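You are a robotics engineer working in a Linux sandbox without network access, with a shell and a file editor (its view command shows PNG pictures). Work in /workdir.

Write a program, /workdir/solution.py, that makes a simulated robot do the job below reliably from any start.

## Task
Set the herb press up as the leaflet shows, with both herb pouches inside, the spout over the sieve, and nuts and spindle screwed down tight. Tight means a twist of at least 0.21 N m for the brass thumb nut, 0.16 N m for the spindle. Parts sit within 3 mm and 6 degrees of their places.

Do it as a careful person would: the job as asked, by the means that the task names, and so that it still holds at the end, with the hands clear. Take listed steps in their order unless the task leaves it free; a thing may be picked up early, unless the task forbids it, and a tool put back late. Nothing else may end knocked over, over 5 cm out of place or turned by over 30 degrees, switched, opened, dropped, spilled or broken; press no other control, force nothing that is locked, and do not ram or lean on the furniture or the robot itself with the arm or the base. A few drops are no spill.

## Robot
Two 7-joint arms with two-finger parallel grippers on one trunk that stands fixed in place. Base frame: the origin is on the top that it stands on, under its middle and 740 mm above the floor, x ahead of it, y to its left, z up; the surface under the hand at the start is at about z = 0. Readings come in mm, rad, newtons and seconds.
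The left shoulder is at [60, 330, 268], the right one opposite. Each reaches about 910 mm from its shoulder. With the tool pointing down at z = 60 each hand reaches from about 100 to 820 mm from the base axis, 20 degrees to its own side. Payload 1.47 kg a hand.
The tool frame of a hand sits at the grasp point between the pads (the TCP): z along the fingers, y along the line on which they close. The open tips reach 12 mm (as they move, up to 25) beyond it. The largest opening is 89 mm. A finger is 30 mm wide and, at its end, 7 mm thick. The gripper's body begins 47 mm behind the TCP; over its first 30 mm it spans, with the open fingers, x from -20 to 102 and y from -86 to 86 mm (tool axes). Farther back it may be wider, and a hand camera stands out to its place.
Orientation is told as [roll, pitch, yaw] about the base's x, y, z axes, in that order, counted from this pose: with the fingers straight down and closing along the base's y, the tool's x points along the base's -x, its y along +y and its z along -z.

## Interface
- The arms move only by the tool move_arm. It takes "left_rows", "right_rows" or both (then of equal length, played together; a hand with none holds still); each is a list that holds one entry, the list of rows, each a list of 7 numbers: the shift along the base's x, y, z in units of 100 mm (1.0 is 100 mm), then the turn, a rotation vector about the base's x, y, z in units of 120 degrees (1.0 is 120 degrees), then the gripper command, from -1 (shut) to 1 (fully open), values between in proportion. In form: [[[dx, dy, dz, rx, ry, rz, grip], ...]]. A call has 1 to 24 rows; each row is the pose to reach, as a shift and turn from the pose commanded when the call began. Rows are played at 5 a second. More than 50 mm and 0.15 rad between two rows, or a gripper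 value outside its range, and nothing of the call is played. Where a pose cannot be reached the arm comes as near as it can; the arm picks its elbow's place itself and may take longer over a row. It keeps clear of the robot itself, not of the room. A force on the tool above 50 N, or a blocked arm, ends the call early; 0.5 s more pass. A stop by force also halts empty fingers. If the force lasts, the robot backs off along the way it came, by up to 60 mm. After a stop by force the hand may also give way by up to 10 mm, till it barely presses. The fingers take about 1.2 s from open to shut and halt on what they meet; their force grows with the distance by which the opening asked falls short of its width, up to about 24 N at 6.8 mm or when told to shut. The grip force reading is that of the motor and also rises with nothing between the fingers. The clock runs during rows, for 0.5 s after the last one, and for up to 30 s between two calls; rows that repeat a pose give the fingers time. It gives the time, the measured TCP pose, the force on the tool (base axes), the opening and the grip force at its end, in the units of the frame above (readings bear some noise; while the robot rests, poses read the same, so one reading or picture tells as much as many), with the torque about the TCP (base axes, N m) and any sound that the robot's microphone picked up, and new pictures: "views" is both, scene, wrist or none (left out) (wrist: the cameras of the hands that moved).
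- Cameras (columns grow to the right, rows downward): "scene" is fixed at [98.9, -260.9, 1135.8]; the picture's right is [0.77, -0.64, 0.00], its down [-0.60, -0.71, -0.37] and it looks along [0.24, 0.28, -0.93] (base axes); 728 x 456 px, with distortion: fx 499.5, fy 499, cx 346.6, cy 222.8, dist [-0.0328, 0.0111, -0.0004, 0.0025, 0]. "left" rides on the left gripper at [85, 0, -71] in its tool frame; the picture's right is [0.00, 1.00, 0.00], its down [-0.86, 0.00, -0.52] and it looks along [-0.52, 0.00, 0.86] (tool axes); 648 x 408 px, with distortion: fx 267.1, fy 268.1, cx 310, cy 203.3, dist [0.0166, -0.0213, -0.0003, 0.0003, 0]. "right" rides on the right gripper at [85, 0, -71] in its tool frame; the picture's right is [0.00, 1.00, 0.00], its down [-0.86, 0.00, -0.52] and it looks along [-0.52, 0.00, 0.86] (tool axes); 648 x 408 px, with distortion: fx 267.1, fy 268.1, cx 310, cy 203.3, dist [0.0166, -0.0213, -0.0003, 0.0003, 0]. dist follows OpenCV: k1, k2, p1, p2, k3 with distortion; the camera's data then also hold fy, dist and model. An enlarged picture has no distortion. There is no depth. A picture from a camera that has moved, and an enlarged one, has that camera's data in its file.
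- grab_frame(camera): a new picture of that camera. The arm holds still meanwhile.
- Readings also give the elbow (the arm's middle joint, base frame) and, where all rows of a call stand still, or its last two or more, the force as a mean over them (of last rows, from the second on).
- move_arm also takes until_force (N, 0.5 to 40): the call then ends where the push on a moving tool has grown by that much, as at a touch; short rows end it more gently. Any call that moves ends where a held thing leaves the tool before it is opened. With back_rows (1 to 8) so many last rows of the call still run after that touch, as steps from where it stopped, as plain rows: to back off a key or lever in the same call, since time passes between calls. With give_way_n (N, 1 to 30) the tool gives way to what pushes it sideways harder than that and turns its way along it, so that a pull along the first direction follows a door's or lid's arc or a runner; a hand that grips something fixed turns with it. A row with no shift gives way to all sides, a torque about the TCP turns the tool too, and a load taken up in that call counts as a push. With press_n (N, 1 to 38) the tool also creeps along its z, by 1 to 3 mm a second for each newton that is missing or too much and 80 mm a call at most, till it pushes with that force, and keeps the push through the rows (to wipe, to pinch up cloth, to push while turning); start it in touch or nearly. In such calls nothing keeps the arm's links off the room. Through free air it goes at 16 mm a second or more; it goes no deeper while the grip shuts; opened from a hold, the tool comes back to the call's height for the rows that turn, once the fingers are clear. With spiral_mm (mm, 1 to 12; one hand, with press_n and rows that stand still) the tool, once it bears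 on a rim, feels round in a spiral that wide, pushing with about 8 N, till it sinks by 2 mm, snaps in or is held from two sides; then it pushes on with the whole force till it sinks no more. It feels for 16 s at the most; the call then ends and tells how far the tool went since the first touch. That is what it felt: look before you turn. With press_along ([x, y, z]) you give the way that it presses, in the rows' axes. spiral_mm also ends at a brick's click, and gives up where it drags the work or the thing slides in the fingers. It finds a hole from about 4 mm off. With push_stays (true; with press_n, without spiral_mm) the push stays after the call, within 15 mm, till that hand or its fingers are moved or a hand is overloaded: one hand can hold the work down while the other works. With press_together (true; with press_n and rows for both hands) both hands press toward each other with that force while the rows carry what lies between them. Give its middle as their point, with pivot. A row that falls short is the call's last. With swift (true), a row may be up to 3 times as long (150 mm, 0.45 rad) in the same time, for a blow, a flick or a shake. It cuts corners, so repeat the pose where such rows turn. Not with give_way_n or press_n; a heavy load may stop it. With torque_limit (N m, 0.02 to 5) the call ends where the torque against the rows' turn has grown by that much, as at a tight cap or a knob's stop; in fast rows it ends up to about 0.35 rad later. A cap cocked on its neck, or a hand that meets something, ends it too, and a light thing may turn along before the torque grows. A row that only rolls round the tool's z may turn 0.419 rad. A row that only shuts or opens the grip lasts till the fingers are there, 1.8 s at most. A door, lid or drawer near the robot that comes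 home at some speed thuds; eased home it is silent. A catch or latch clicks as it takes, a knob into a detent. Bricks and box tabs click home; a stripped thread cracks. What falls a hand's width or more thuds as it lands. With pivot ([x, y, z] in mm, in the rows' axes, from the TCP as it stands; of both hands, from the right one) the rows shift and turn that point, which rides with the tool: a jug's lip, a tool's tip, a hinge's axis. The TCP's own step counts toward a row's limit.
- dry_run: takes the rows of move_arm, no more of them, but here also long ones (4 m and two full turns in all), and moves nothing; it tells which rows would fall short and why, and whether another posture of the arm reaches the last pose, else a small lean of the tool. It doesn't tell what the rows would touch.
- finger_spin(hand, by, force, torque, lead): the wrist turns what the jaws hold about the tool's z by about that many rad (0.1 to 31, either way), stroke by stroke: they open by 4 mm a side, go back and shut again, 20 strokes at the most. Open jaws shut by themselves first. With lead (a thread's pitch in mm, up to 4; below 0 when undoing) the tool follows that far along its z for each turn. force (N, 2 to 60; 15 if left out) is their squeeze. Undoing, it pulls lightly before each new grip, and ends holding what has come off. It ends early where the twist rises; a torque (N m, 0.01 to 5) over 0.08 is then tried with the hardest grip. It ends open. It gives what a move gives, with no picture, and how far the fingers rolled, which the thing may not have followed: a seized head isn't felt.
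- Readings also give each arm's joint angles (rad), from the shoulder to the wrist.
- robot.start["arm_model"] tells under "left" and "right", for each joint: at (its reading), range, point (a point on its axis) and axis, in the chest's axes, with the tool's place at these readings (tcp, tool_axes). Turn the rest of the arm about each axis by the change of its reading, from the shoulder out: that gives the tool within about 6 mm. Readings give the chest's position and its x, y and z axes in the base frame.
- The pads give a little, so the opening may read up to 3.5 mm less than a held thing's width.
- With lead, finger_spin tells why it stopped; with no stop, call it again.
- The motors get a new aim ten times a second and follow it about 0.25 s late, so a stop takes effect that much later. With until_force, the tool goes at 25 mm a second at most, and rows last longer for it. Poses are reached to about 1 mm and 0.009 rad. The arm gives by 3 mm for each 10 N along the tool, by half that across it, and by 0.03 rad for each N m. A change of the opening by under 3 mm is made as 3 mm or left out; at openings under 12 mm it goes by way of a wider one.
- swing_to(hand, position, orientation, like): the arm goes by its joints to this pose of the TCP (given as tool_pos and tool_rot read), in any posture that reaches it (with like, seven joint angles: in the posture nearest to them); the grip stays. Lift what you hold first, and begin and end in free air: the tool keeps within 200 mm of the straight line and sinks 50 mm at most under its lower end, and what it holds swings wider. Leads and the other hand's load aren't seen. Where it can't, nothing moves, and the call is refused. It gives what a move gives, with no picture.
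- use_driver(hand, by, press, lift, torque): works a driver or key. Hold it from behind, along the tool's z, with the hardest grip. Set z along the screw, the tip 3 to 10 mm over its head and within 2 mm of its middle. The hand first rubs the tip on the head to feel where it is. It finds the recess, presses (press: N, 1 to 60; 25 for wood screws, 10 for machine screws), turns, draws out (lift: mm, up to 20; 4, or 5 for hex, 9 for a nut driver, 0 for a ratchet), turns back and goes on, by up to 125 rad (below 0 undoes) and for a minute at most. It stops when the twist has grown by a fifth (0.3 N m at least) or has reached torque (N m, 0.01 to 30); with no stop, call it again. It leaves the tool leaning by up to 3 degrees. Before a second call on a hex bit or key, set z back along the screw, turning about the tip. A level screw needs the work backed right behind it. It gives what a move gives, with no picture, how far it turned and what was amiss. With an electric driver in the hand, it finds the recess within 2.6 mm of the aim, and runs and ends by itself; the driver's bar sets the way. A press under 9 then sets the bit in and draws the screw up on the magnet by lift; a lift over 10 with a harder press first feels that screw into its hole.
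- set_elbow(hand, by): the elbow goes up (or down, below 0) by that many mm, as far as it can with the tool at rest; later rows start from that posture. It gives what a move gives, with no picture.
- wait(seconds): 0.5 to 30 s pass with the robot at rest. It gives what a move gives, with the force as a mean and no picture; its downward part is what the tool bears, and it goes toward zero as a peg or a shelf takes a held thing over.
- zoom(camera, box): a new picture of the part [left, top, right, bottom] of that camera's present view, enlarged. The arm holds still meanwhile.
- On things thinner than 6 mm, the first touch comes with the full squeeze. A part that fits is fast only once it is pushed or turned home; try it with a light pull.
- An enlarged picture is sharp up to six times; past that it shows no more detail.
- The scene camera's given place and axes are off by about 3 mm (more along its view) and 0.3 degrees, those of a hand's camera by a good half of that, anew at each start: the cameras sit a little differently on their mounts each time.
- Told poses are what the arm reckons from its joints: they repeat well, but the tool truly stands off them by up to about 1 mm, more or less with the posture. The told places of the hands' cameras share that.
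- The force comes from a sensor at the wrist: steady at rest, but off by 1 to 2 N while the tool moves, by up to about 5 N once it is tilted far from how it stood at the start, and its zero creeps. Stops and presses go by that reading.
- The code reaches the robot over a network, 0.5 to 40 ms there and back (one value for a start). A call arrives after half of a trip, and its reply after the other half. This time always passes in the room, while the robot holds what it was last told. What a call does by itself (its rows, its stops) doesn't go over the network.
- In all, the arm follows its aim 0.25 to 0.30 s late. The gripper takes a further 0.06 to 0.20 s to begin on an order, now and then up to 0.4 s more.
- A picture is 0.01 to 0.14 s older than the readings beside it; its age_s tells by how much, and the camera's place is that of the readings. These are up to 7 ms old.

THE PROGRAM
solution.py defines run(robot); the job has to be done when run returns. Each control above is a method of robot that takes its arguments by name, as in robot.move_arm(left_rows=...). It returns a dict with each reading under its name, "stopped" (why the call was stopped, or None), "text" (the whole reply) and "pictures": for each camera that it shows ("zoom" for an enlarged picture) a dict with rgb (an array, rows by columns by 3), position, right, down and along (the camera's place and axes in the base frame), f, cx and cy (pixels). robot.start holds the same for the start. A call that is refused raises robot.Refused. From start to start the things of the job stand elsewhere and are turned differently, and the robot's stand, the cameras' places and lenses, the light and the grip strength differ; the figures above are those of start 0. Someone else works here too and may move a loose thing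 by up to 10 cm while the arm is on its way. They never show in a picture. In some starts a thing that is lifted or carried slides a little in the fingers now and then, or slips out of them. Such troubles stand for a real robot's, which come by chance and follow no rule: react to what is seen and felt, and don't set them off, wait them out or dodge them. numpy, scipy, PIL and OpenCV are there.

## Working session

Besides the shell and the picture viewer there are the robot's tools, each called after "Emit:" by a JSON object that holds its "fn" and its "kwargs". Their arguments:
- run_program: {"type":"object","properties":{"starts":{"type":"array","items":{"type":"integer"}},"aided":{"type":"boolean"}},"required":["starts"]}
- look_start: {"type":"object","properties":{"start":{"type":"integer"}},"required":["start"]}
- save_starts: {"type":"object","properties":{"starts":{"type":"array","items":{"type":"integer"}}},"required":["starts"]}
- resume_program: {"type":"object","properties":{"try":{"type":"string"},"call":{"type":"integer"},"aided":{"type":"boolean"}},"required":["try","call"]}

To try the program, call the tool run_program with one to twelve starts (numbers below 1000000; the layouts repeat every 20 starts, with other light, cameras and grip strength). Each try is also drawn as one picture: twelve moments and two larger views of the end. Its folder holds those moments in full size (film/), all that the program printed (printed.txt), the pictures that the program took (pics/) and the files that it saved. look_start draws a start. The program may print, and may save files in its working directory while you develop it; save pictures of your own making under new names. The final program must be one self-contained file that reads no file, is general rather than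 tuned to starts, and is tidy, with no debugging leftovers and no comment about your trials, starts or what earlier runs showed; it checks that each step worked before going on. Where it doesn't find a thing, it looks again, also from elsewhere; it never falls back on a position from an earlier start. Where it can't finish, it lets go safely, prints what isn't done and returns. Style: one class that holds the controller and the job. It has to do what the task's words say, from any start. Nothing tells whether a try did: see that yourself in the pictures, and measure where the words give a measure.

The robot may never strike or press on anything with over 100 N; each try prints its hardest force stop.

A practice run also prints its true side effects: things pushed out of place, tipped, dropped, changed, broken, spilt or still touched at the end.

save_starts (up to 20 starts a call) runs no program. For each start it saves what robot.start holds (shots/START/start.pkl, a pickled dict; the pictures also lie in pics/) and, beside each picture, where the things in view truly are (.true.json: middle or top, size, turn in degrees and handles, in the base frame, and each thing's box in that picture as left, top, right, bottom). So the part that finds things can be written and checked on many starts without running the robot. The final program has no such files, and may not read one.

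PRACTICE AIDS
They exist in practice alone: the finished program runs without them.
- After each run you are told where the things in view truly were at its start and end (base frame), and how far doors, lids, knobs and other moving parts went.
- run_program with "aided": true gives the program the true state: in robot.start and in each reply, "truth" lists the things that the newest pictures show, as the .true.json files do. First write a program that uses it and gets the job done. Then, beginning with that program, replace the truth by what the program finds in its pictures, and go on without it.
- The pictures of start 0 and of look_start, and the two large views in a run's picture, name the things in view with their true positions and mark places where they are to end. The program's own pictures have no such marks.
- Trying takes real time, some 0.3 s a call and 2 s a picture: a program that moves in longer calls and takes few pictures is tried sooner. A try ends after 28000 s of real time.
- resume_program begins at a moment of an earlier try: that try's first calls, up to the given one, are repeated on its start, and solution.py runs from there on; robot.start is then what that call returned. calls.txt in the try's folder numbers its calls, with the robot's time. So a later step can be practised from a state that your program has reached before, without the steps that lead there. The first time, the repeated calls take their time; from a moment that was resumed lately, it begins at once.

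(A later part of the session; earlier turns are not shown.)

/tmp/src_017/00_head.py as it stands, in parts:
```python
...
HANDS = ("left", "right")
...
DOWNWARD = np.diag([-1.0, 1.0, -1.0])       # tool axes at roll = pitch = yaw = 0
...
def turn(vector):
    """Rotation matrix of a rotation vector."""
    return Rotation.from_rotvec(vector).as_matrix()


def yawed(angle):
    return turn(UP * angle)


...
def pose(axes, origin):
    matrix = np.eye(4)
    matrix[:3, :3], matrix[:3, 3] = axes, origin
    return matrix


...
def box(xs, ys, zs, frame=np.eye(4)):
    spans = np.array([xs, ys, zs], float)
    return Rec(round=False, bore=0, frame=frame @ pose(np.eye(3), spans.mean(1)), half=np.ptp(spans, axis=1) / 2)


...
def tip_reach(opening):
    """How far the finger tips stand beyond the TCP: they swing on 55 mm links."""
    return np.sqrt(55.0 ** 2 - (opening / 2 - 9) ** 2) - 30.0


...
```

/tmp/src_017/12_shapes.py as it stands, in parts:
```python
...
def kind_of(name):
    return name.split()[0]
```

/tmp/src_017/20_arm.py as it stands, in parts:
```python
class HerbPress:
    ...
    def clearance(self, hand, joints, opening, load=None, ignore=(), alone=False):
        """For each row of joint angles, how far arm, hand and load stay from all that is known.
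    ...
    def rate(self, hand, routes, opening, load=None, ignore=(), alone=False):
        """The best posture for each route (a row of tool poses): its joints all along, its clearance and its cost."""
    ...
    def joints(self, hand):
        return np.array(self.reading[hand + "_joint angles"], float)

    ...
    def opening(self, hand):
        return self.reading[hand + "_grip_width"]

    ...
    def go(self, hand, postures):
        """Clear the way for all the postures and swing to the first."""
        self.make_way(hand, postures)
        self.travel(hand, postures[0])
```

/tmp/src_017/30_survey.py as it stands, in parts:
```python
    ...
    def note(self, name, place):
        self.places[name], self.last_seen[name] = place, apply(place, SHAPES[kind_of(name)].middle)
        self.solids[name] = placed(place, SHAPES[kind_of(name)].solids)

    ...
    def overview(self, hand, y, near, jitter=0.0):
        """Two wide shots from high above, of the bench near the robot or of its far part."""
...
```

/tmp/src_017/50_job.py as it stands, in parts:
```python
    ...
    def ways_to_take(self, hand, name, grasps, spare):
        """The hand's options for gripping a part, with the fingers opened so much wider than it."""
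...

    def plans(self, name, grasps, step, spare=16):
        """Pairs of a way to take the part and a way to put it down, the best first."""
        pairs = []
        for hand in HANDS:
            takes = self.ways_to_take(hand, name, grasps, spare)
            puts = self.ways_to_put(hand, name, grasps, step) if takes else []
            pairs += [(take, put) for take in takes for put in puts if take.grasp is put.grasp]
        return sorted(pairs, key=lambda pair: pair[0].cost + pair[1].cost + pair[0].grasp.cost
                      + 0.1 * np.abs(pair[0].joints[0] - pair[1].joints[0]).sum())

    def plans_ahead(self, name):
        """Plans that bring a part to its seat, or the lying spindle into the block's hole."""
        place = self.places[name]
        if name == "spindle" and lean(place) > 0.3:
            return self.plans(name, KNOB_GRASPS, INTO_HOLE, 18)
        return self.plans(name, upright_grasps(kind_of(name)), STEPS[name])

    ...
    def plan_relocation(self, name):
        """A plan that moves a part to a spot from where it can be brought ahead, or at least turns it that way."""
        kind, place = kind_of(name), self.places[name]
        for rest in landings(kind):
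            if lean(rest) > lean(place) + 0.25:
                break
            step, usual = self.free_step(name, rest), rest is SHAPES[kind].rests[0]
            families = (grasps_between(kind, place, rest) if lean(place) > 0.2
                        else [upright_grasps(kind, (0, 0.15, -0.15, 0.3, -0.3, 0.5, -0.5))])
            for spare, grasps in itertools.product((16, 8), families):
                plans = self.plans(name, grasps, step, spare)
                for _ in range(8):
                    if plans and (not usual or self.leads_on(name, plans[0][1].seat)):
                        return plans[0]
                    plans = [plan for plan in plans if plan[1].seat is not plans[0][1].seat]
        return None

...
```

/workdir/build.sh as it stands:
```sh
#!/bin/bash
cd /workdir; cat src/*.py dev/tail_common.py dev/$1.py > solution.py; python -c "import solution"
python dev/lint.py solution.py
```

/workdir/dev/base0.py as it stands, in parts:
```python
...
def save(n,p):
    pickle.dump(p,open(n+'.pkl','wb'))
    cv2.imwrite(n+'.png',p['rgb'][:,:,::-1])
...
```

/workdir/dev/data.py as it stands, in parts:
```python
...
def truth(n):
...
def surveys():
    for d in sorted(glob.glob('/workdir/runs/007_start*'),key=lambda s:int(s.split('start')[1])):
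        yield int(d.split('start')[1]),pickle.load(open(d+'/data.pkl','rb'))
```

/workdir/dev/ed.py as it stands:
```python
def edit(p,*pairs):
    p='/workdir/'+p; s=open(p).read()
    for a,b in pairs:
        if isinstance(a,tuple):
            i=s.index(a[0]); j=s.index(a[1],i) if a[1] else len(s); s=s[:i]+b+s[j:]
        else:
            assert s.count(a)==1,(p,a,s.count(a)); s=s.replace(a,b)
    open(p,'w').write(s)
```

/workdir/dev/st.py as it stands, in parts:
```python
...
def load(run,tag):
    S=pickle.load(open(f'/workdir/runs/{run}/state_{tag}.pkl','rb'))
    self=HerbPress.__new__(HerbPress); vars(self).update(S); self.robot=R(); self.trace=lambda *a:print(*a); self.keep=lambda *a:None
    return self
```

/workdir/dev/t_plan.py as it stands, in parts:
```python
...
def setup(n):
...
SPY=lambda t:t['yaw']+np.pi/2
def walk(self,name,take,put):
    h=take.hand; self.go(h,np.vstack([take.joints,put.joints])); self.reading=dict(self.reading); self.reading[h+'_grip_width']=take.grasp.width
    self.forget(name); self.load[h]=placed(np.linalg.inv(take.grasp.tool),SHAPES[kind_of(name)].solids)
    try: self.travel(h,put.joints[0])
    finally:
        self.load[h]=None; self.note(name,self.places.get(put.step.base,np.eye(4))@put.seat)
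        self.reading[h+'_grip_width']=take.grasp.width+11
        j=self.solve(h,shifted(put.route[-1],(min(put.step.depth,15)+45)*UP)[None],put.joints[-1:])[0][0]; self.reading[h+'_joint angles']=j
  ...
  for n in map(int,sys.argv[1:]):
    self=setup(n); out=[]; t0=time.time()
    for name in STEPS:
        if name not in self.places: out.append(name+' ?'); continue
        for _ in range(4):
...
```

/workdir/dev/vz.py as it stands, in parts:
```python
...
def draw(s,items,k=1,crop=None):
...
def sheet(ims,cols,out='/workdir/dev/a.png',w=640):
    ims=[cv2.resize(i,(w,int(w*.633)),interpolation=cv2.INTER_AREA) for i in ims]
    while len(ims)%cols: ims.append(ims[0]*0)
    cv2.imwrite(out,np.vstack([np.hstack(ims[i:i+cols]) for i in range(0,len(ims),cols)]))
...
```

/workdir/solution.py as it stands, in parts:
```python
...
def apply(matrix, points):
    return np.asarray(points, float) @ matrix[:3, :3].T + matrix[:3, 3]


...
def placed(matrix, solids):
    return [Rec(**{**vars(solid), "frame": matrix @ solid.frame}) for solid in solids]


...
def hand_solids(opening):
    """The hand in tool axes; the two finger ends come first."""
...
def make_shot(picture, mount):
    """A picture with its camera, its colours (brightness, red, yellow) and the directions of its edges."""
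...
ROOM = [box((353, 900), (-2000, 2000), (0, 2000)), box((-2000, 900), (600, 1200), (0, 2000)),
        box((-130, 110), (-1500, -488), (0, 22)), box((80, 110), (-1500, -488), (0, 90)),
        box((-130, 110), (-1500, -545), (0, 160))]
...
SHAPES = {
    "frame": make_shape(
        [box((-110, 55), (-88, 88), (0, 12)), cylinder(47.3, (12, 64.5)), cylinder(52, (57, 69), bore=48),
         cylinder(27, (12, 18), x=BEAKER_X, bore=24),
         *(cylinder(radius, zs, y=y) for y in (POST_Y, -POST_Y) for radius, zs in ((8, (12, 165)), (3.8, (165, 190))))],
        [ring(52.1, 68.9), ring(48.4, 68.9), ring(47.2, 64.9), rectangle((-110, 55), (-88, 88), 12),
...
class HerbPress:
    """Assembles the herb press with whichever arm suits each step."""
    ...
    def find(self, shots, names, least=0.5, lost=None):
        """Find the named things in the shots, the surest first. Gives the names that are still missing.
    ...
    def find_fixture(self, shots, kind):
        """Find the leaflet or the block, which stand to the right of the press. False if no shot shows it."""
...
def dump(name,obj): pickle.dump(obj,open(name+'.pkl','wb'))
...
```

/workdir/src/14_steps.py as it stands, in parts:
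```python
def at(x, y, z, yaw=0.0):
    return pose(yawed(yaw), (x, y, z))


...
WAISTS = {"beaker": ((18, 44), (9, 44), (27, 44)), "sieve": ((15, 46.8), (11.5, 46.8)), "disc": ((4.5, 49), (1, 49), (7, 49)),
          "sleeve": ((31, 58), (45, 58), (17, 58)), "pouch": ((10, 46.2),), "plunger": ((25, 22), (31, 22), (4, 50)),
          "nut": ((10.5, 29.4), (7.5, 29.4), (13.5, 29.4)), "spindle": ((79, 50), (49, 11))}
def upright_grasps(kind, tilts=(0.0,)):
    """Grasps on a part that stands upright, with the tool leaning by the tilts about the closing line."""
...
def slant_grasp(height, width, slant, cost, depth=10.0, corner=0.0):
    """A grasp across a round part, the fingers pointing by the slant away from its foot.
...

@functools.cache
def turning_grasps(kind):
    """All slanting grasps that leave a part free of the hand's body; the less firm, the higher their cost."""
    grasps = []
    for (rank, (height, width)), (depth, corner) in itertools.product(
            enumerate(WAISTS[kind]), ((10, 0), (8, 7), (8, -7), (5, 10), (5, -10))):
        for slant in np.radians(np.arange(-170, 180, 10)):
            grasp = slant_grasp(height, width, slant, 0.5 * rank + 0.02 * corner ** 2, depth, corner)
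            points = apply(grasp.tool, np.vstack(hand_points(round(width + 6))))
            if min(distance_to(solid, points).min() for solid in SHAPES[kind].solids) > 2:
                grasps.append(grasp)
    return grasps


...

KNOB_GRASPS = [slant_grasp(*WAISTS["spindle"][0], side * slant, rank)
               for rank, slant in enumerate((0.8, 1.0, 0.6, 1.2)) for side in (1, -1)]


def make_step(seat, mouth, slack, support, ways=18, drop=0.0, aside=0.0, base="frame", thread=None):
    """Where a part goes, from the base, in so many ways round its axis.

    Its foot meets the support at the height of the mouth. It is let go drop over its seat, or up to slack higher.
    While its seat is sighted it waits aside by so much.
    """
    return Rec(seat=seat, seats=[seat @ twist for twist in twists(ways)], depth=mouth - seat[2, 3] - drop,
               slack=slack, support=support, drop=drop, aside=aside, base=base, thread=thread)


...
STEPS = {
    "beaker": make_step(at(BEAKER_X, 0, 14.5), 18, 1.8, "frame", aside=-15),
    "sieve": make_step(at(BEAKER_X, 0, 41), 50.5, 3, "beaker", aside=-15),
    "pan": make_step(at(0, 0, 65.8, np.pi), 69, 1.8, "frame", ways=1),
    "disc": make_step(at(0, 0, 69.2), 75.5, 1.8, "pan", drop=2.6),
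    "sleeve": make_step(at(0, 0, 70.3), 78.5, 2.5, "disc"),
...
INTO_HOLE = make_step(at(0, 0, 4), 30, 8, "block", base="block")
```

```bash
cd /workdir && cat dev/an13.py; cat dev/data.py; python - <<'EOF'
import sys; sys.path.insert(0,'dev')
from data import truth
import numpy as np
for n in (0,10,16,17,19):
    print(n,[(t['kind'],[round(v) for v in t['c'][:2]],round(np.degrees(t['yaw']))) for t in truth(n)])
EOF
python - <<'EOF'
from PIL import Image
ims=[Image.open(f'/workdir/shots/{n}/pics/000_scene.png') for n in (10,16,17,19)]
W=Image.new('RGB',(728*2,456*2))
for i,m in enumerate(ims): W.paste(m,((i%2)*728,(i//2)*456))
W.save('/workdir/dev/a.png')
EOF
```

```text
exec(open('/workdir/dev/t_plan.py').read().split("if __name__")[0])
def why(self,hand,q):
    o=self.opening(hand); L=self.load[hand]; allg=self.clearance(hand,q[None],o,L)[0]; S=self.solids; r={}
    self.solids={}; r['robot']=self.clearance(hand,q[None],o,L)[0]; r['alone']=self.clearance(hand,q[None],o,L,alone=True)[0]
    for k in S:
        self.solids={k:S[k]}; g=self.clearance(hand,q[None],o,L,alone=True)[0]
        if g<min(r['alone'],20): r[k]=g
    self.solids=S; return {k:round(v) for k,v in r.items()}
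fw=HerbPress.find_way
def find_way(self,hand,goal):
    try: return fw(self,hand,goal)
    except RuntimeError as e:
        print('   ',e,'\n      from',self.joints(hand),self.links(hand,self.joints(hand)[None])[0,8,:3,3].round(),why(self,hand,self.joints(hand)),'\n      to',goal,self.links(hand,goal[None])[0,8,:3,3].round(),why(self,hand,goal),'other',self.joints(OTHER[hand]),self.links(OTHER[hand],self.joints(OTHER[hand])[None])[0,8,:3,3].round()); raise
HerbPress.find_way=find_way
for n in map(int,sys.argv[1:]):
    self=setup(n); print(n)
    try:
      for name in STEPS:
        for _ in range(4):
            plans=self.plans_ahead(name)
            t,p = plans[0] if plans and plans[0][0].gap > 8 else self.plan_relocation(name) or next(iter(plans), None)
            walk(self,name,t,p)
            if p.step is STEPS[name]: break
        self.in_press.append(name)
    except RuntimeError as e: print('  ',name,e)
import pickle,glob,json,re,numpy as np
NAMES={'white beaker':'beaker','red sieve':'sieve','drip pan':'pan','drain disc':'disc','perforated sleeve':'sleeve','herb pouch':'pouch','white plunger':'plunger','green crossbar':'crossbar','brass thumb nut':'nut','spindle':'spindle','press frame':'frame','press leaflet':'leaflet'}
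def truth(n):
    T={}
    for c in ('scene','left','right'):
        for t in json.load(open(f'/workdir/shots/{n%20}/pics/000_{c}.true.json'))['things']: T[(t['name'],tuple(t['centre']))]=t
    extra={8:[('red sieve',125,175,11)],9:[('drain disc',93,155,5)],11:[('white plunger',129,-216,18)]}
    L=list(T.values())+[dict(name=e[0],centre=list(e[1:]),yaw=0,tilt=0) for e in extra.get(n%20,[])]
    out=[]
    for t in L:
        if t['name'] not in NAMES: continue
        k=NAMES[t['name']]; c=np.array(t['centre'],float); yaw=np.radians(t['yaw'])
        if k=='frame': c[0]+=27.5; yaw=0
        if k=='pan': yaw-=np.pi/2; c[:2]-=15.4*np.array([np.cos(yaw),np.sin(yaw)])
        out.append(dict(kind=k,c=c,yaw=yaw,tilt=t['tilt'],raw=t))
    return out
def surveys():
    for d in sorted(glob.glob('/workdir/runs/007_start*'),key=lambda s:int(s.split('start')[1])):
        yield int(d.split('start')[1]),pickle.load(open(d+'/data.pkl','rb'))
0 [('beaker', [112, 159], -20), ('sieve', [225, 249], 23), ('pan', [408, 172], 4), ('disc', [538, 318], 109), ('sleeve', [607, 117], -89), ('pouch', [401, 357], 32), ('pouch', [533, 46], -164), ('plunger', [89, -164], 125), ('crossbar', [363, -290], 53), ('nut', [486, -245], 90), ('nut', [486, -295], 90), ('spindle', [500, -27], -57), ('frame', [396, -60], 0), ('leaflet', [637, -318], -92)]
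10 [('beaker', [427, 262], -105), ('sieve', [123, 201], -124), ('pan', [312, 199], -161), ('disc', [275, 359], -38), ('sleeve', [425, 133], -70), ('pouch', [523, 205], -71), ('pouch', [616, 270], -155), ('plunger', [207, -234], -119), ('crossbar', [142, 21], 116), ('nut', [436, -195], 90), ('nut', [436, -245], 90), ('spindle', [288, -380], -137), ('frame', [346, -10], 0), ('leaflet', [578, -250], -93)]
16 [('beaker', [196, 42], -81), ('sieve', [201, 214], 144), ('pan', [361, 378], -263), ('disc', [231, -113], 179), ('sleeve', [558, 257], -90), ('pouch', [545, 33], 38), ('pouch', [466, 116], -18), ('plunger', [263, -232], 176), ('crossbar', [401, -361], 80), ('nut', [486, -245], 90), ('nut', [486, -295], 90), ('spindle', [505, -389], -58), ('frame', [396, -60], 0), ('leaflet', [637, -330], -90)]
17 [('beaker', [377, 293], 54), ('sieve', [117, 209], 119), ('pan', [361, 134], -115), ('disc', [510, 158], -36), ('sleeve', [476, 48], 67), ('pouch', [461, -135], -41), ('pouch', [182, -32], -30), ('plunger', [177, -414], 22), ('crossbar', [315, -382], 96), ('nut', [436, -295], 90), ('nut', [436, -345], 81), ('spindle', [420, -446], 36), ('frame', [346, -110], 0), ('leaflet', [593, -417], -89)]
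19 [('beaker', [134, -110], -121), ('sieve', [253, 215], 75), ('pan', [259, 92], -175), ('disc', [374, 249], 151), ('sleeve', [408, 84], -63), ('pouch', [517, 100], 0), ('plunger', [186, -323], -77), ('crossbar', [351, -390], -88), ('nut', [436, -295], 90), ('nut', [436, -345], 90), ('spindle', [431, -435], -88), ('frame', [346, -110], 0), ('leaflet', [591, -359], -91)]
```

View /workdir/dev/a.png

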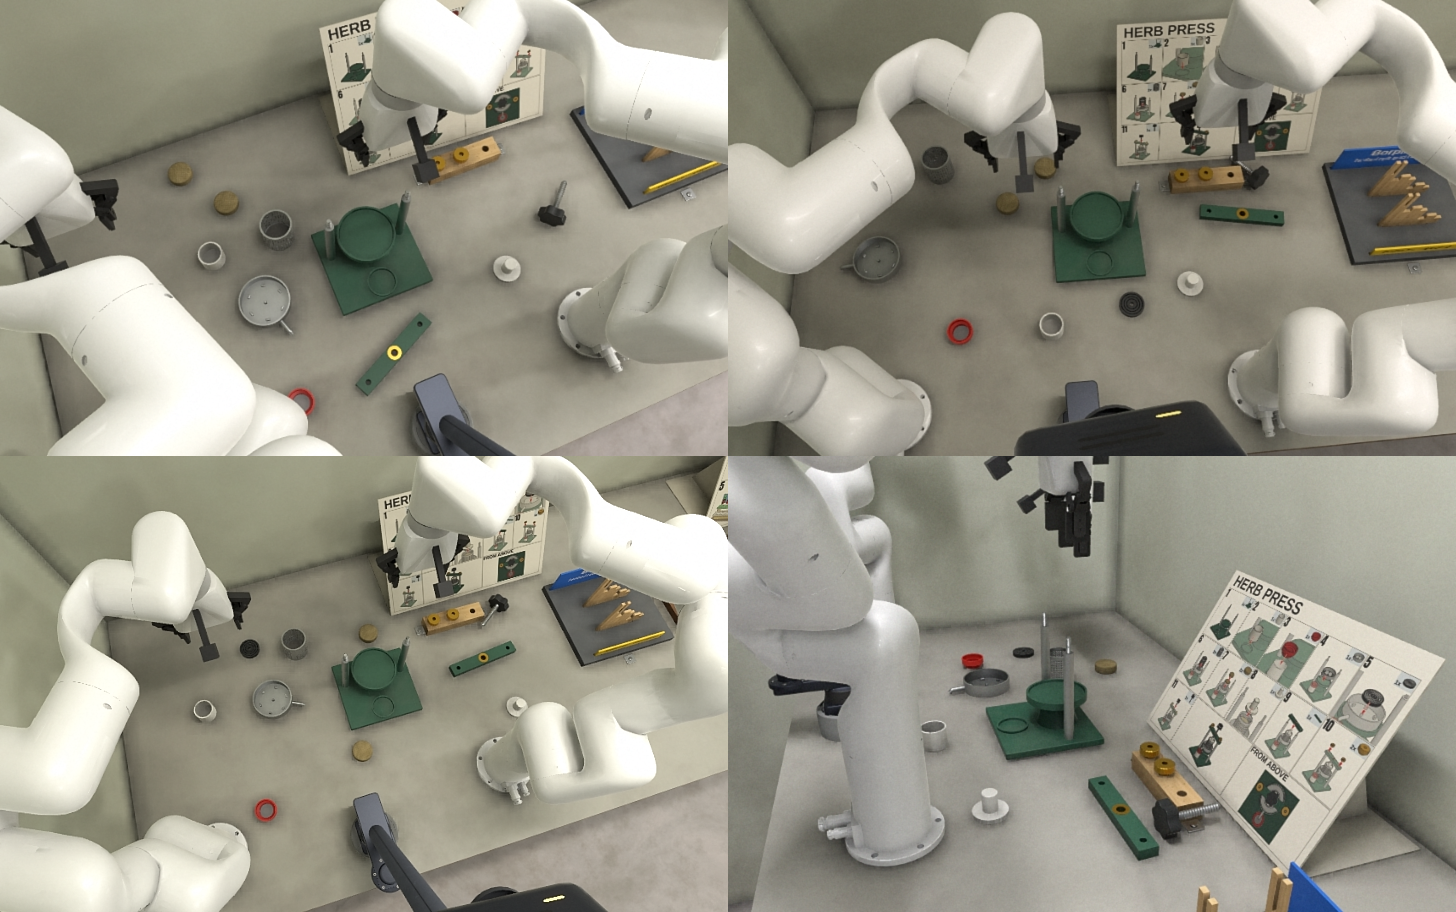

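```bash
cd /workdir && cat > dev/an18.py <<'EOF'
exec(open('/workdir/dev/an13.py').read().split("fw=")[0])
n=int(sys.argv[1]); name=sys.argv[2]; self=setup(n)
for other in STEPS:
    if other==name: break
    self.note(other,self.places['frame']@STEPS[other].seat); self.in_press.append(other)
kind=kind_of(name)
def why2(hand,q,o,ign):
    S=self.solids; r={}; self.solids={}; r['alone']=self.clearance(hand,q,o,None,ign,alone=True).min()
    for k in S:
        self.solids={k:S[k]}; g=self.clearance(hand,q,o,None,ign,alone=True).min()
        if g<min(r['alone'],40): r[k]=g
    self.solids=S; return {k:round(v) for k,v in r.items()}
for tilts in ((0,),(0.3,-0.3),(0.5,-0.5),(0.7,-0.7),(0.9,-0.9)):
  for hand in HANDS:
    g=upright_grasps(kind,tilts); o=self.ways_to_take(hand,name,g,16); o.sort(key=lambda w:-w.gap)
    print(tilts,hand,len(o),[(round(w.gap),round(w.cost,1),round(w.joints[0,2],2),why2(hand,w.joints,g[0].width+16,(name,'bench'))) for w in o[:2]])
EOF
python dev/an18.py 17 sieve; python dev/an18.py 10 crossbar; python dev/an18.py 0 beaker
```

```text
(0,) left 0 []
(0,) right 0 []
(0.3, -0.3) left 0 []
(0.3, -0.3) right 0 []
(0.5, -0.5) left 1 [(3, np.float64(14.0), np.float64(0.45), {'alone': 3})]
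(0.5, -0.5) right 0 []
(0.7, -0.7) left 7 [(24, np.float64(2.4), np.float64(0.9), {'alone': 24}), (12, np.float64(3.8), np.float64(0.45), {'alone': 12})]
(0.7, -0.7) right 3 [(12, np.float64(4.5), np.float64(-0.9), {'alone': 12}), (10, np.float64(6.0), np.float64(0.0), {'alone': 12, 'mast': 10})]
(0.9, -0.9) left 0 []
(0.9, -0.9) right 0 []
(0,) left 0 []
(0,) right 0 []
(0.3, -0.3) left 0 []
(0.3, -0.3) right 0 []
(0.5, -0.5) left 2 [(3, np.float64(10.8), np.float64(0.45), {'alone': 31, 'mast': 3, 'sieve': 31, 'frame': 28}), (3, np.float64(13.8), np.float64(0.9), {'alone': 41, 'mast': 3, 'beaker': 36, 'sieve': 31})]
(0.5, -0.5) right 2 [(3, np.float64(11.0), np.float64(0.0), {'alone': 31, 'mast': 3, 'sieve': 31, 'frame': 28}), (3, np.float64(10.5), np.float64(0.0), {'alone': 41, 'mast': 3, 'beaker': 36, 'sieve': 31})]
(0.7, -0.7) left 2 [(15, np.float64(3.6), np.float64(0.9), {'alone': 35, 'mast': 15, 'beaker': 24, 'sieve': 16, 'pan': 33, 'frame': 31}), (5, np.float64(9.0), np.float64(0.0), {'alone': 5})]
(0.7, -0.7) right 2 [(15, np.float64(2.8), np.float64(-0.45), {'alone': 35, 'mast': 15, 'beaker': 24, 'sieve': 16, 'pan': 33}), (5, np.float64(9.1), np.float64(0.45), {'alone': 5})]
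(0.9, -0.9) left 1 [(3, np.float64(12.0), np.float64(-0.9), {'alone': 24, 'beaker': 13, 'sieve': 3})]
(0.9, -0.9) right 1 [(3, np.float64(10.6), np.float64(-0.9), {'alone': 28, 'mast': 26, 'beaker': 13, 'sieve': 3, 'pan': 25})]
(0,) left 0 []
(0,) right 0 []
(0.3, -0.3) left 7 [(11, np.float64(8.1), np.float64(-0.9), {'alone': 35, 'room': 11}), (11, np.float64(7.5), np.float64(-0.9), {'alone': 35, 'room': 11})]
(0.3, -0.3) right 1 [(5, np.float64(9.4), np.float64(0.0), {'alone': 5})]
(0.5, -0.5) left 15 [(45, np.float64(0.8), np.float64(0.45), {'alone': 45}), (44, np.float64(0.6), np.float64(0.0), {'alone': 45})]
(0.5, -0.5) right 5 [(29, np.float64(1.5), np.float64(0.9), {'alone': 29}), (22, np.float64(1.4), np.float64(0.0), {'alone': 22})]
(0.7, -0.7) left 13 [(30, np.float64(2.0), np.float64(-0.45), {'alone': 51, 'room': 30}), (28, np.float64(1.0), np.float64(0.0), {'alone': 46, 'room': 28})]
(0.7, -0.7) right 7 [(19, np.float64(1.6), np.float64(0.45), {'alone': 19}), (19, np.float64(1.5), np.float64(0.0), {'alone': 19})]
(0.9, -0.9) left 6 [(43, np.float64(3.5), np.float64(0.45), {'alone': 43}), (43, np.float64(2.5), np.float64(0.45), {'alone': 43})]
(0.9, -0.9) right 5 [(27, np.float64(0.7), np.float64(0.0), {'alone': 27}), (21, np.float64(0.8), np.float64(0.0), {'alone': 21})]
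```

```bash
cd /workdir && cat dev/ev_survey.py; cat dev/t_survey.py; cat dev/multi.py
```

```text
import sys,time,pickle,glob
sys.path.insert(0,'/workdir/dev')
for f in ('00_head','10_vision','12_shapes'): exec(open(f'/workdir/src/{f}.py').read())
exec(open('/workdir/src/20_arm.py').read()+open('/workdir/src/30_survey.py').read())
np.set_printoptions(precision=2,suppress=True,linewidth=170)
from data import *
PARTS=("beaker","sieve","pan","disc","sleeve","pouch 1","pouch 2","plunger","crossbar","nut 1","nut 2","spindle")
class R: pass
for n,D in surveys():
    if len(sys.argv)>1 and str(n) not in sys.argv[1].split(','): continue
    r=R(); r.start=pickle.load(open(f'/workdir/runs/007_start{n}/start.pkl','rb'))
    self=HerbPress(r); log={}
    self.trace=lambda *a: log.__setitem__(a[1] if a[0]=='found' else a[0],a[-1] if a[0]=='found' else round(a[1],2))
    S=[]
    for d in D:
        s=make_shot(d['pic'],np.eye(4)); s.screens=placed(d['tool'],hand_solids(89)[:-2]); s.hand=d['hand']; S.append(s)
    t0=time.time()
    m=self.find(S[2:4],['frame']); F=self.places['frame']
    self.solids["room"]=placed(F,ROOM); self.solids["col"]=[cylinder(62,(0,300),60,y) for y in (330,-330)]
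    self.find_fixture(S,'leaflet'); self.find_fixture(S,'block'); t1=time.time()
    m+=self.find(S,PARTS)
    T=truth(n); f=[t for t in T if t['kind']=='frame'][0]['c']; T.append(dict(kind='block',c=f+[89.5,-290,0]))
    out=[]
    for name,P in self.places.items():
        k=kind_of(name); c=apply(P,[96 if k=='leaflet' else 0,0,44 if k=='spindle' else 0])
        e=min(np.linalg.norm(c[:2]-t['c'][:2]) for t in T if t['kind']==k)
        out.append(f"{name[:4]} {log[name]:.2f}/{e:.0f}"+('!!' if e>7 else ''))
    print(n,'missing',m,round(t1-t0),round(time.time()-t0),' '.join(out),flush=True)
    if len(sys.argv)>2:
        exec(open('/workdir/dev/vz.py').read())
        for s,d in zip(S,D): s.rgb=d['pic']['rgb']
        sheet([draw(s,[(SHAPES[kind_of(k)],P) for k,P in self.places.items()]) for s in S[:4]],2,w=900)
def frame_xy(robot):
    return [t for t in robot.start['truth'] if t['name']=='press frame'][0]['centre'][:2]
def run(robot):
    self=HerbPress(robot)
    import json
    cx,cy=frame_xy(robot)
    self.solids['room']=[box((cx+380,1900),(-2000,2000),(0,2000)),box((-2000,2000),(cy+600,2200),(0,2000)),box((100,700),(-700,700),(0,165))]
    def go(h,Ts):
        o=self.rate(h,[[T] for T in Ts],self.opening(h))
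        if not o: print('no posture',h); return False
        o=o[0]
        r=self.travel(h,o.joints[0])
        if not r: print(self.reading['text'])

        return True
    data=[]
    def snap(h,name,b):
        p=self.call('zoom',camera=h,box=b)['pictures']['zoom']
        data.append(dict(name=name,hand=h,pic=p,tool=self.tool(h),q={k:self.joints(k) for k in HANDS},w=self.opening(h)))
    for name,x,y,z,pitch in (('A',360,230,380,0),('B',320,230,350,0.55)):
        for h,s in (('right',-1),('left',1)):
            go(h,[pose(yawed(a*s)@turn([0,pitch,0])@DOWNWARD,[x,cy+270 if s>0 else -y,z]) for a in (0,.15,-.15,.3,-.3,.45,-.45)])
        self.call('wait',seconds=0.5)
        for h in HANDS:
            for b in ([0,0,370,260],[278,0,648,260]): snap(h,name,b)
    dump('data',data); dump('start',robot.start)
    print('time',time.time()-T0,time.time())
# usage: multi.py run:i,j run:k ... [raw] [cols=3] [w=600]
exec(open('/workdir/dev/vz.py').read())
opt=dict(a.split('=') for a in sys.argv[1:] if '=' in a); ims=[]
for a in sys.argv[1:]:
    if ':' not in a: continue
    run,ids=a.split(':'); K=pickle.load(open(f'/workdir/runs/{run}/kept.pkl','rb'))
    for i in map(int,ids.split(',')):
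        d=K[i]; s=shot_of(d,d['mount']); items=[] if 'raw' in sys.argv else d['items']
        sol=lambda but:[x for n,P in list(d['places'].items())+list(d['items']) if n!=but and n not in('leaflet',) for x in placed(P,SHAPES[kind_of(n)].solids)]
        im=draw(s,[(SHAPES[kind_of(n)],P,sol(n)) for n,P in items],2); cv2.putText(im,run[-2:]+':'+str(i),(5,40),0,1.4,(0,255,255),3); ims.append(im)
    del K
sheet(ims,int(opt.get('cols',3)),w=int(opt.get('w',600)))
```

```bash
cd /workdir && cat > dev/ev_survey.py <<'EOF'
import sys,time,pickle,glob
sys.path.insert(0,'/workdir/dev'); sys.path.insert(0,'/workdir')
from solution import *
from data import *
class R: pass
for n,D in surveys():
    if len(sys.argv)>1 and str(n) not in sys.argv[1].split(','): continue
    r=R(); r.start=pickle.load(open(f'/workdir/runs/007_start{n}/start.pkl','rb'))
    self=HerbPress(r); log={}
    self.trace=lambda *a: log.__setitem__(a[1],a[-1])
    S=[]
    for d in D:
        s=make_shot(d['pic'],np.eye(4)); s.screens=placed(d['tool'],hand_solids(89)[:-2]); s.hand=d['hand']; S.append(s)
    t0=time.time()
    m=self.find(S[2:4],['frame']); F=self.places['frame']
    self.solids["room"]=placed(F,ROOM)
    self.find_fixture(S,'leaflet'); self.find_fixture(S,'block'); t1=time.time()
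    m+=self.find(S,list(STEPS))
    T=truth(n); f=[t for t in T if t['kind']=='frame'][0]['c']; T.append(dict(kind='block',c=f+[89.5,-290,0]))
    out=[]
    for name,P in self.places.items():
        k=kind_of(name); c=apply(P,[96 if k=='leaflet' else 0,0,44 if k=='spindle' else 0])
        e=min(np.linalg.norm(c[:2]-t['c'][:2]) for t in T if t['kind']==k)
        out.append(f"{name[:4]} {log[name]:.2f}/{e:.0f}"+('!!' if e>7 else ''))
    print(n,'missing',m,round(t1-t0),round(time.time()-t0),' '.join(out),flush=True)
    pickle.dump(self.places,open(f'/workdir/dev/places{n}.pkl','wb'))
    if len(sys.argv)>2:
        exec(open('/workdir/dev/vz.py').read())
        for s,d in zip(S,D): s.rgb=d['pic']['rgb']
        sheet([draw(s,[(SHAPES[kind_of(k)],P) for k,P in self.places.items()]) for s in S[:4]],2,w=900)
EOF
cat > /tmp/e.py <<'EOF'
exec(open('dev/ed.py').read())
edit('src/50_job.py',('(0, 0.15, -0.15, 0.3, -0.3, 0.5, -0.5)','(0, 0.15, -0.15, 0.3, -0.3, 0.5, -0.5, 0.7, -0.7)'))
EOF
python /tmp/e.py; ./build.sh t_job
export OMP_NUM_THREADS=1 OPENBLAS_NUM_THREADS=1; (python dev/ev_survey.py 0,1,2,3,4,6 > /tmp/a.txt 2>&1 &) ; python dev/ev_survey.py 7,8,9,11,12,16,17 > /tmp/b.txt 2>&1; cat /tmp/a.txt /tmp/b.txt
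```

```text
0 missing [] 2 25 fram 0.83/2 leaf 0.92/0 bloc 0.77/1 beak 0.93/2 cros 0.92/0 pouc 0.89/3 disc 0.89/3 pouc 0.84/1 nut  0.84/1 plun 0.83/3 siev 0.83/2 nut  0.82/0 spin 0.76/3 slee 0.73/4 pan 0.70/2
1 missing [] 3 24 fram 0.80/2 leaf 0.92/1 bloc 0.83/1 disc 0.89/2 cros 0.88/1 beak 0.88/2 plun 0.86/1 pouc 0.86/1 pouc 0.85/0 nut  0.84/1 nut  0.84/1 spin 0.81/4 slee 0.75/2 siev 0.75/2 pan 0.68/4
2 missing [] 2 24 fram 0.80/0 leaf 0.76/3 bloc 0.78/2 plun 0.94/2 beak 0.94/1 disc 0.88/2 pouc 0.85/2 cros 0.85/3 nut  0.84/2 pouc 0.84/0 nut  0.83/2 spin 0.81/4 siev 0.78/1 slee 0.66/1 pan 0.57/1
3 missing [] 2 22 fram 0.74/3 leaf 0.93/2 bloc 0.76/2 beak 0.91/1 cros 0.90/2 spin 0.84/1 pouc 0.84/2 pouc 0.84/3 plun 0.84/2 siev 0.83/2 nut  0.81/2 nut  0.80/2 disc 0.78/1 slee 0.76/2 pan 0.75/2
4 missing [] 2 24 fram 0.81/2 leaf 0.92/1 bloc 0.76/2 cros 0.91/2 beak 0.88/3 plun 0.86/2 pouc 0.86/3 pouc 0.86/5 nut  0.80/2 nut  0.79/2 disc 0.78/3 siev 0.78/4 pan 0.72/3 spin 0.67/3 slee 0.61/3
8 missing [] 3 26 fram 0.86/0 leaf 0.86/3 bloc 0.81/4 beak 0.94/1 cros 0.90/2 disc 0.89/1 plun 0.88/2 spin 0.87/1 pouc 0.87/1 pouc 0.86/1 nut  0.85/1 nut  0.84/1 pan 0.81/2 slee 0.78/2 siev 0.74/1
9 missing [] 1 22 fram 0.71/1 leaf 0.86/2 bloc 0.84/4 beak 0.89/4 nut  0.87/2 disc 0.86/2 pouc 0.85/3 plun 0.84/4 pouc 0.83/4 nut  0.83/2 slee 0.83/4 cros 0.83/4 pan 0.79/4 siev 0.76/3 spin 0.67/0
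11 missing [] 1 25 fram 0.77/2 leaf 0.88/2 bloc 0.79/3 beak 0.90/2 disc 0.88/2 pouc 0.87/1 plun 0.86/2 cros 0.83/2 nut  0.82/2 nut  0.82/3 pouc 0.82/2 spin 0.79/3 pan 0.78/2 slee 0.77/2 siev 0.77/2
12 missing [] 2 23 fram 0.81/2 leaf 0.90/1 bloc 0.63/1 cros 0.93/2 plun 0.92/2 pouc 0.89/3 disc 0.88/2 beak 0.87/3 pouc 0.85/3 nut  0.83/1 nut  0.80/1 spin 0.77/2 siev 0.75/3 pan 0.74/2 slee 0.72/2
16 missing [] 2 25 fram 0.80/1 leaf 0.91/3 bloc 0.77/1 plun 0.92/2 cros 0.91/2 beak 0.90/2 pouc 0.86/3 pouc 0.85/1 nut  0.85/2 disc 0.85/2 nut  0.83/2 pan 0.78/3 siev 0.74/1 slee 0.68/3 spin 0.64/15!!
17 missing [] 2 25 fram 0.85/3 leaf 0.92/3 bloc 0.80/2 beak 0.91/1 disc 0.87/3 pouc 0.87/4 pouc 0.86/2 cros 0.85/3 nut  0.85/2 nut  0.84/2 plun 0.81/2 spin 0.79/2 siev 0.78/6 pan 0.75/1 slee 0.71/0
```

```bash
cd /workdir && cat /tmp/a.txt | tail -2; python - <<'EOF'
import sys,pickle; sys.path.insert(0,'dev')
from data import *
from PIL import Image
for n in range(20):
    t=[t for t in truth(n) if t['kind']=='spindle'][0]; f=[t for t in truth(n) if t['kind']=='frame'][0]
    print(n,(t['c']-f['c']*[1,1,0]-[89.5,-290,0]).round(),t['tilt'],round(np.degrees(t['yaw'])))
D=pickle.load(open('runs/007_start16/data.pkl','rb'))
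print([ (d['name'],d['hand'],d['pic']['rgb'].shape) for d in D])
W=Image.new('RGB',(1500,1000))
im=Image.open('shots/16/pics/000_scene.png').crop((420,140,570,240)).resize((750,500),Image.LANCZOS); W.paste(im,(0,0))
W.paste(Image.open('shots/16/pics/000_right.png').resize((750,472)),(750,0))
for i,k in enumerate((2,3)): W.paste(Image.fromarray(D[k]['pic']['rgb']).resize((750,500)),(750*i,500))
W.save('dev/a.png')
EOF
```

```text
4 missing [] 2 24 fram 0.81/2 leaf 0.92/1 bloc 0.76/2 cros 0.91/2 beak 0.88/3 plun 0.86/2 pouc 0.86/3 pouc 0.86/5 nut  0.80/2 nut  0.79/2 disc 0.78/3 siev 0.78/4 pan 0.72/3 spin 0.67/3 slee 0.61/3
6 missing [] 2 27 fram 0.78/3 leaf 0.91/2 bloc 0.74/2 beak 0.91/1 slee 0.91/2 pouc 0.87/0 plun 0.87/3 disc 0.86/3 cros 0.85/3 pouc 0.82/3 spin 0.78/6 nut  0.77/3 nut  0.77/2 pan 0.75/1 siev 0.73/4
0 [ 14. 323.  23.] 90 -57
1 [-187.  112.   23.] 90 129
2 [ -54. -112.   23.] 90 67
3 [-13. -76.  23.] 90 -39
4 [-343.  112.   23.] 90 94
5 [-101.  -26.   23.] 90 -2
6 [ 17. 342.  23.] 90 162
7 [102. 339.  23.] 90 -162
8 [ 12. 362.  23.] 90 172
9 [-17. -72.  23.] 90 -28
10 [-148.  -80.   23.] 90 -137
11 [-30. -31.  23.] 90 13
12 [ 0.  0. 48.] 0 90
13 [-113.  103.   23.] 90 -9
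14 [  -3. -150.   23.] 90 -105
15 [-78. 107.  23.] 90 137
16 [ 19. -39.  19.] 80 -58
17 [-16. -46.  23.] 90 36
18 [-63.  49.  23.] 90 -62
19 [ -5. -35.  23.] 90 -88
[('A', 'left', (411, 648, 3)), ('A', 'left', (411, 648, 3)), ('A', 'right', (411, 648, 3)), ('A', 'right', (411, 648, 3)), ('B', 'left', (411, 648, 3)), ('B', 'left', (411, 648, 3)), ('B', 'right', (411, 648, 3)), ('B', 'right', (411, 648, 3))]
```

View /workdir/dev/a.png

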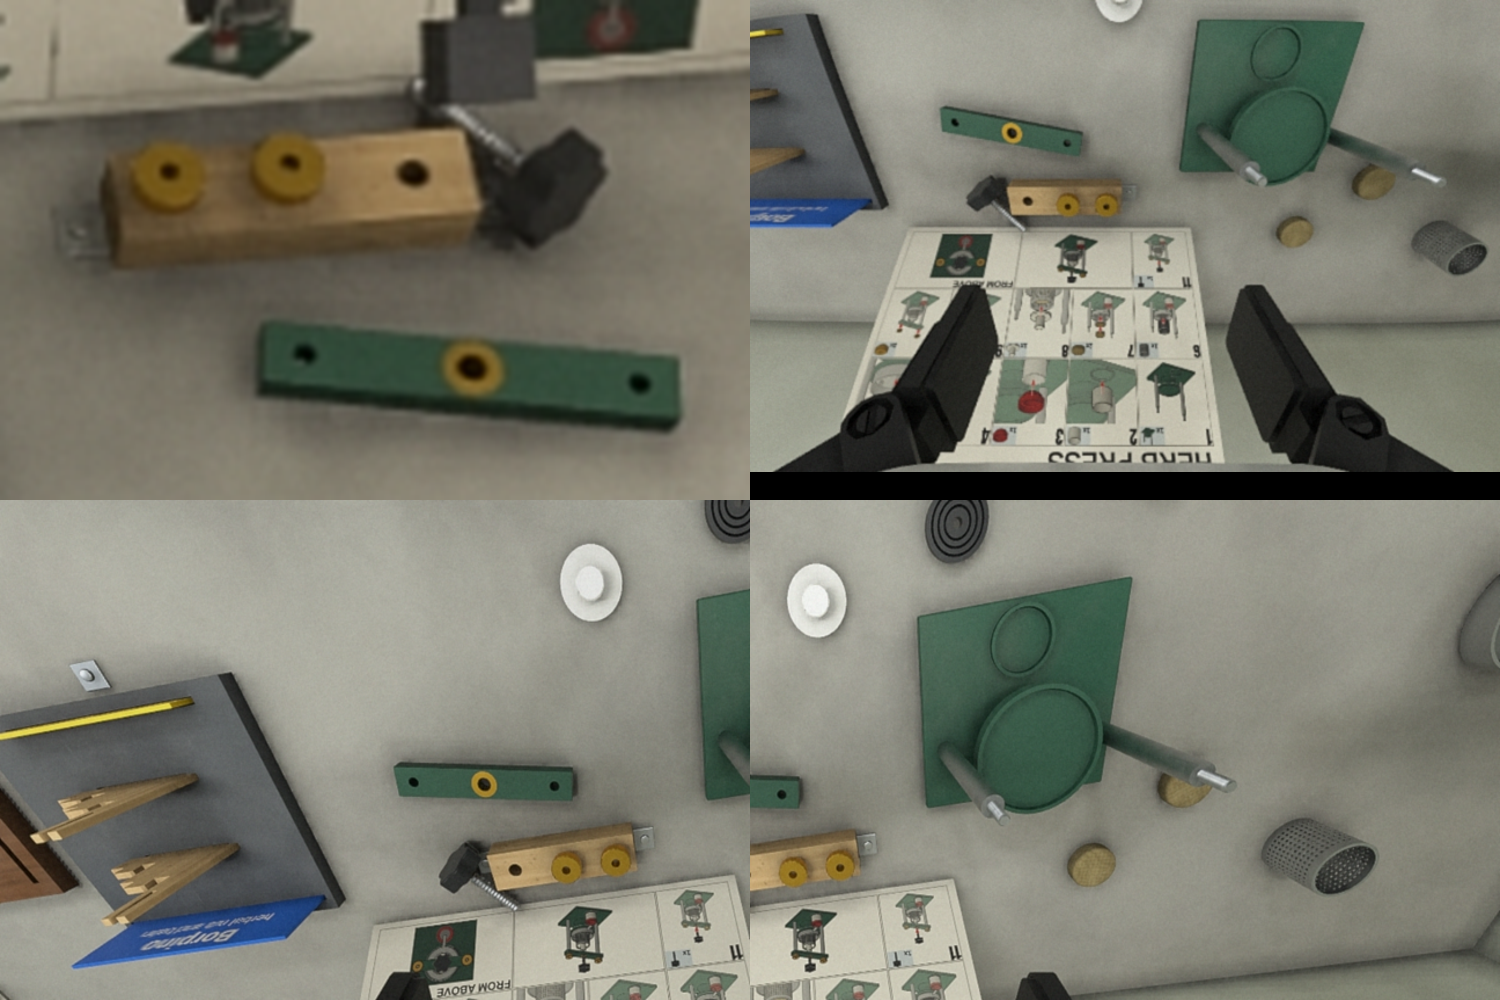

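```bash
cd /workdir && cat > /tmp/e.py <<'EOF'
exec(open('dev/ed.py').read())
edit('src/14_steps.py',
('''                grasps.append(grasp)
    return grasps
''','''                grasps.append(grasp)
    return grasps + (KNOB_PINCHES if kind == "spindle" else [])
'''),
('''@functools.cache
def turning_grasps''','''# The lying spindle is stood up by its knob's rim. Where the rim has no room beside it, it is pinched by its faces.
KNOB_GRASPS = [slant_grasp(*WAISTS["spindle"][0], side * slant, rank)
               for rank, slant in enumerate((0.8, 1.0, 0.6, 1.2)) for side in (1, -1)]
KNOB_PINCHES = [Rec(tool=at(0, 0, 79, roll) @ pose(turn([0, -np.pi / 2, 0]), (9 + tip_reach(15), 0, 0)) @ at(0, 0, 0, side),
                    width=15, cost=1.5 + abs(roll)) for roll in (0, 0.3, -0.3) for side in (np.pi / 2, -np.pi / 2)]


@functools.cache
def turning_grasps'''),
(('KNOB_GRASPS = [slant_grasp(*WAISTS["spindle"][0], side * slant, rank)\n               for rank, slant in enumerate((0.8, 1.0, 0.6, 1.2)) for side in (1, -1)]\n\n\ndef make_step','def make_step'),''),
)
edit('src/50_job.py',
('''    def plans(self, name, grasps, step, spare=16):
        """Pairs of a way to take the part and a way to put it down, the best first."""
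        pairs = []
        for hand in HANDS:
''','''    def plans(self, name, families, step, spare=16):
        """Pairs of a way to take the part and a way to put it down, the best first. A family's grasps share a width."""
        pairs = []
        for hand, grasps in itertools.product(HANDS, families):
'''),
('self.plans(name, KNOB_GRASPS, INTO_HOLE, 18)','self.plans(name, [KNOB_GRASPS], INTO_HOLE, 18)'),
('self.plans(name, upright_grasps(kind_of(name)), STEPS[name])','self.plans(name, [upright_grasps(kind_of(name))], STEPS[name])'),
('''            for spare, grasps in itertools.product((16, 8), families):
                plans = self.plans(name, grasps, step, spare)
''','''            for spare in (16, 8):
                plans = self.plans(name, families, step, spare)
'''))
s=open('dev/t_plan.py').read()
s=s.replace('''    self=setup(n); out=[]; t0=time.time()
    for name in STEPS:''','''    self=setup(n); out=[]; t0=time.time()
    out+=tour(self)
    for name in STEPS:''')
s=s.replace("def walk(self","""def tour(self):
    out=[]; S=self.solids; F=self.places['frame']; self.snap=lambda *a:1
    self.solids={'mast':S['mast'],'room':[box((-2000, 2000), (480, 1200), (0, 2000))]}
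    if not self.overview('right',-230,False): out.append('!!view0')
    self.solids.update(room=S['room'],frame=S['frame'])
    for i,(h,y,near) in enumerate((('right',-230,True),('left',F[1,3]+270,False),('left',F[1,3]+270,True))):
        if not self.overview(h,y,near): out.append(f'!!view{i+1}')
    self.solids.update(leaflet=S['leaflet'],block=S['block'])
    for hand in HANDS:
        routes = [[F @ pose(yawed(a) @ DOWNWARD, (-15, 0, 250))] for a in np.arange(0, 6.2, 0.8)]
        joints=self.rate(hand, routes, self.opening(hand), alone=True)[0].joints[0].copy()
        for roll in np.array([2.1, 0, -2.1]) * np.copysign(1, self.joints(hand)[6]):
            joints[6] = roll
            try: self.go(hand, joints[None])
            except RuntimeError as e: out.append(f'!!calib {e}')
    self.solids=S; return out
def walk(self""")
open('dev/t_plan.py','w').write(s)
EOF
python /tmp/e.py; ./build.sh t_job; sed -n 38,56p src/14_steps.py
cat > dev/both.sh <<'EOF'
#!/bin/bash
# both.sh script "args a" "args b"
cd /workdir; export OMP_NUM_THREADS=1 OPENBLAS_NUM_THREADS=1
timeout 560 python dev/$1 $2 > /tmp/a.txt 2>&1 &
timeout 560 python dev/$1 $3 > /tmp/b.txt 2>&1; wait; cat /tmp/a.txt /tmp/b.txt
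EOF
chmod +x dev/both.sh; dev/both.sh t_plan.py "0 1 2 3 4 5 6 7 8 9" "10 11 12 13 14 15 16 17 18 19"
```

```text
        tool = spot @ edge @ pose(DOWNWARD, (-corner, 0, tip_reach(hold.width)))
        grasps.append(Rec(tool=tool, width=hold.width, cost=6 * abs(tilt)))
    return grasps


def slant_grasp(height, width, slant, cost, depth=10.0, corner=0.0):
    """A grasp across a round part, the fingers pointing by the slant away from its foot.

    That height of the part's axis lies so deep between the pads, and so far from their middle toward a corner.
    """
    tool = pose(turn([0, slant, 0]), height * UP) @ pose(DOWNWARD, (0, 0, 0)) @ at(-corner, 0, depth - tip_reach(width))
    return Rec(tool=tool, width=width, cost=cost)


# The lying spindle is stood up by its knob's rim. Where the rim has no room beside it, it is pinched by its faces.
KNOB_GRASPS = [slant_grasp(*WAISTS["spindle"][0], side * slant, rank)
               for rank, slant in enumerate((0.8, 1.0, 0.6, 1.2)) for side in (1, -1)]
KNOB_PINCHES = [Rec(tool=at(0, 0, 79, roll) @ pose(turn([0, -np.pi / 2, 0]), (9 + tip_reach(15), 0, 0)) @ at(0, 0, 0, side),
                    width=15, cost=1.5 + abs(roll)) for roll in (0, 0.3, -0.3) for side in (np.pi / 2, -np.pi / 2)]
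0 27 s 126 swings [MOVE beaker [112. 159.] r22/45 tilt 0.50 w44+16 to [230. 110.]] [MOVE sieve [225. 249.] l51/50 tilt 0.50 w47+16 to [250. 150.]] [MOVE plunger [  89. -164.] l22/48 tilt 0.50 w22+16 to [410. 150.]] [MOVE spindle [471. -46.] l20/49 tilt 0.35 w11+16 to [569. 130.]] STAND l24/35 0.8
1 28 s 122 swings [MOVE beaker [159. 146.] r34/23 tilt 0.30 w44+16 to [430. 200.]] [MOVE plunger [ 155. -201.] r38/46 tilt 0.50 w22+16 to [510.  40.]] [MOVE spindle [ 276. -116.] l28/34 tilt 0.17 w50+16 to [ 369. -160.]] STAND r45/27 0.6
2 17 s 112 swings [MOVE disc [119. 213.] l28/31 tilt 0.50 w49+16 to [390. 250.]] [MOVE spindle [ 464. -476.] r20/43 tilt 0.00 w50+16 to [489. 150.]] STAND r30/24 0.8
3 28 s 101 swings [MOVE pan [121. 536.] l54/47 tilt 0.15 w5+16 to [230.  80.]] [MOVE plunger [206. 373.] l48/47 tilt 0.50 w22+16 to [510. 420.]] STAND l15/32 0.4
4 12 s 110 swings [MOVE pouch 2 [179. 209.] l25/36 tilt 0.50 w46+16 to [270. 190.]] STAND r24/36 0.6
5 14 s 104 swings pan l11/6 [MOVE pouch 2 [196. 306.] l36/36 tilt 0.50 w46+16 to [390. 150.]] [MOVE crossbar [ 256. -296.] l27/29 tilt 0.30 w28+16 to [ 290. -270.]] STAND r35/27 0.6
6 14 s 106 swings [MOVE disc [114. 172.] l31/31 tilt 0.50 w49+16 to [270. 170.]] STAND l23/35 0.8
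7 15 s 121 swings [MOVE sieve [238. 287.] l32/29 tilt 0.50 w47+16 to [290. 250.]] [MOVE plunger [ 177. -324.] r23/35 tilt 0.50 w22+16 to [250. 130.]] STAND l37/35 0.8
8 19 s 131 swings [MOVE sieve [125. 175.] r22/22 tilt 0.50 w47+16 to [ 330. -275.]] [MOVE disc [268. 304.] r19/29 tilt 0.15 w49+16 to [270. 205.]] STAND r21/35 0.8
9 23 s 115 swings [MOVE beaker [123.  49.] l29/60 tilt 0.30 w44+16 to [470. 295.]] [MOVE disc [ 93. 155.] l23/31 tilt 0.50 w49+16 to [350. 275.]] [MOVE plunger [101. -36.] l11/59 tilt 0.30 w22+16 to [350. 195.]] [MOVE crossbar [ 233. -240.] l20/45 tilt 0.30 w28+16 to [470.  55.]] STAND r9/26 0.6
10 29 s 127 swings [MOVE sieve [123. 201.] l38/37 tilt 0.50 w47+16 to [430. 295.]] [MOVE disc [275. 359.] l49/47 tilt 0.30 w49+16 to [270. 195.]] [MOVE plunger [ 207. -234.] r48/34 tilt 0.50 w22+16 to [ 250. -225.]] [MOVE crossbar [142.  21.] r15/28 tilt 0.70 w28+16 to [370. 215.]] [MOVE spindle [ 264. -354.] r52/51 tilt 0.35 w50+16 to [ 326. -281.]] STAND l26/32 0.8
11 25 s 130 swings [MOVE sieve [115.  -1.] l14/38 tilt 0.50 w47+16 to [470. 105.]] [MOVE disc [234. 235.] r24/47 tilt 0.30 w49+16 to [250. 205.]] disc r15/12 pouch 1 l14/30 [MOVE plunger [ 129. -216.] r28/48 tilt 0.50 w22+16 to [270. 105.]] [MOVE crossbar [ 232. -315.] r35/32 tilt 0.70 w28+16 to [430.  65.]] STAND r11/26 0.6
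12 13 s 112 swings beaker l11/13 [MOVE disc [123. 148.] r20/44 tilt 0.30 w49+16 to [310. 150.]] nut 2 r13/17
13 22 s 125 swings [MOVE sieve [ 77. 153.] l24/31 tilt 0.50 w47+16 to [490.  80.]] [MOVE disc [186. 443.] l31/31 tilt 0.50 w49+16 to [330. 240.]] [MOVE plunger [165. 165.] l51/61 tilt 0.30 w22+16 to [470. 220.]] STAND l21/36 0.6
Traceback (most recent call last):
  File "/workdir/dev/t_plan.py", line 55, in <module>
    out+=tour(self)
         ~~~~^^^^^^
  File "/workdir/dev/t_plan.py", line 35, in tour
    self.solids.update(leaflet=S['leaflet'],block=S['block'])
                               ~^^^^^^^^^^^
KeyError: 'leaflet'
```

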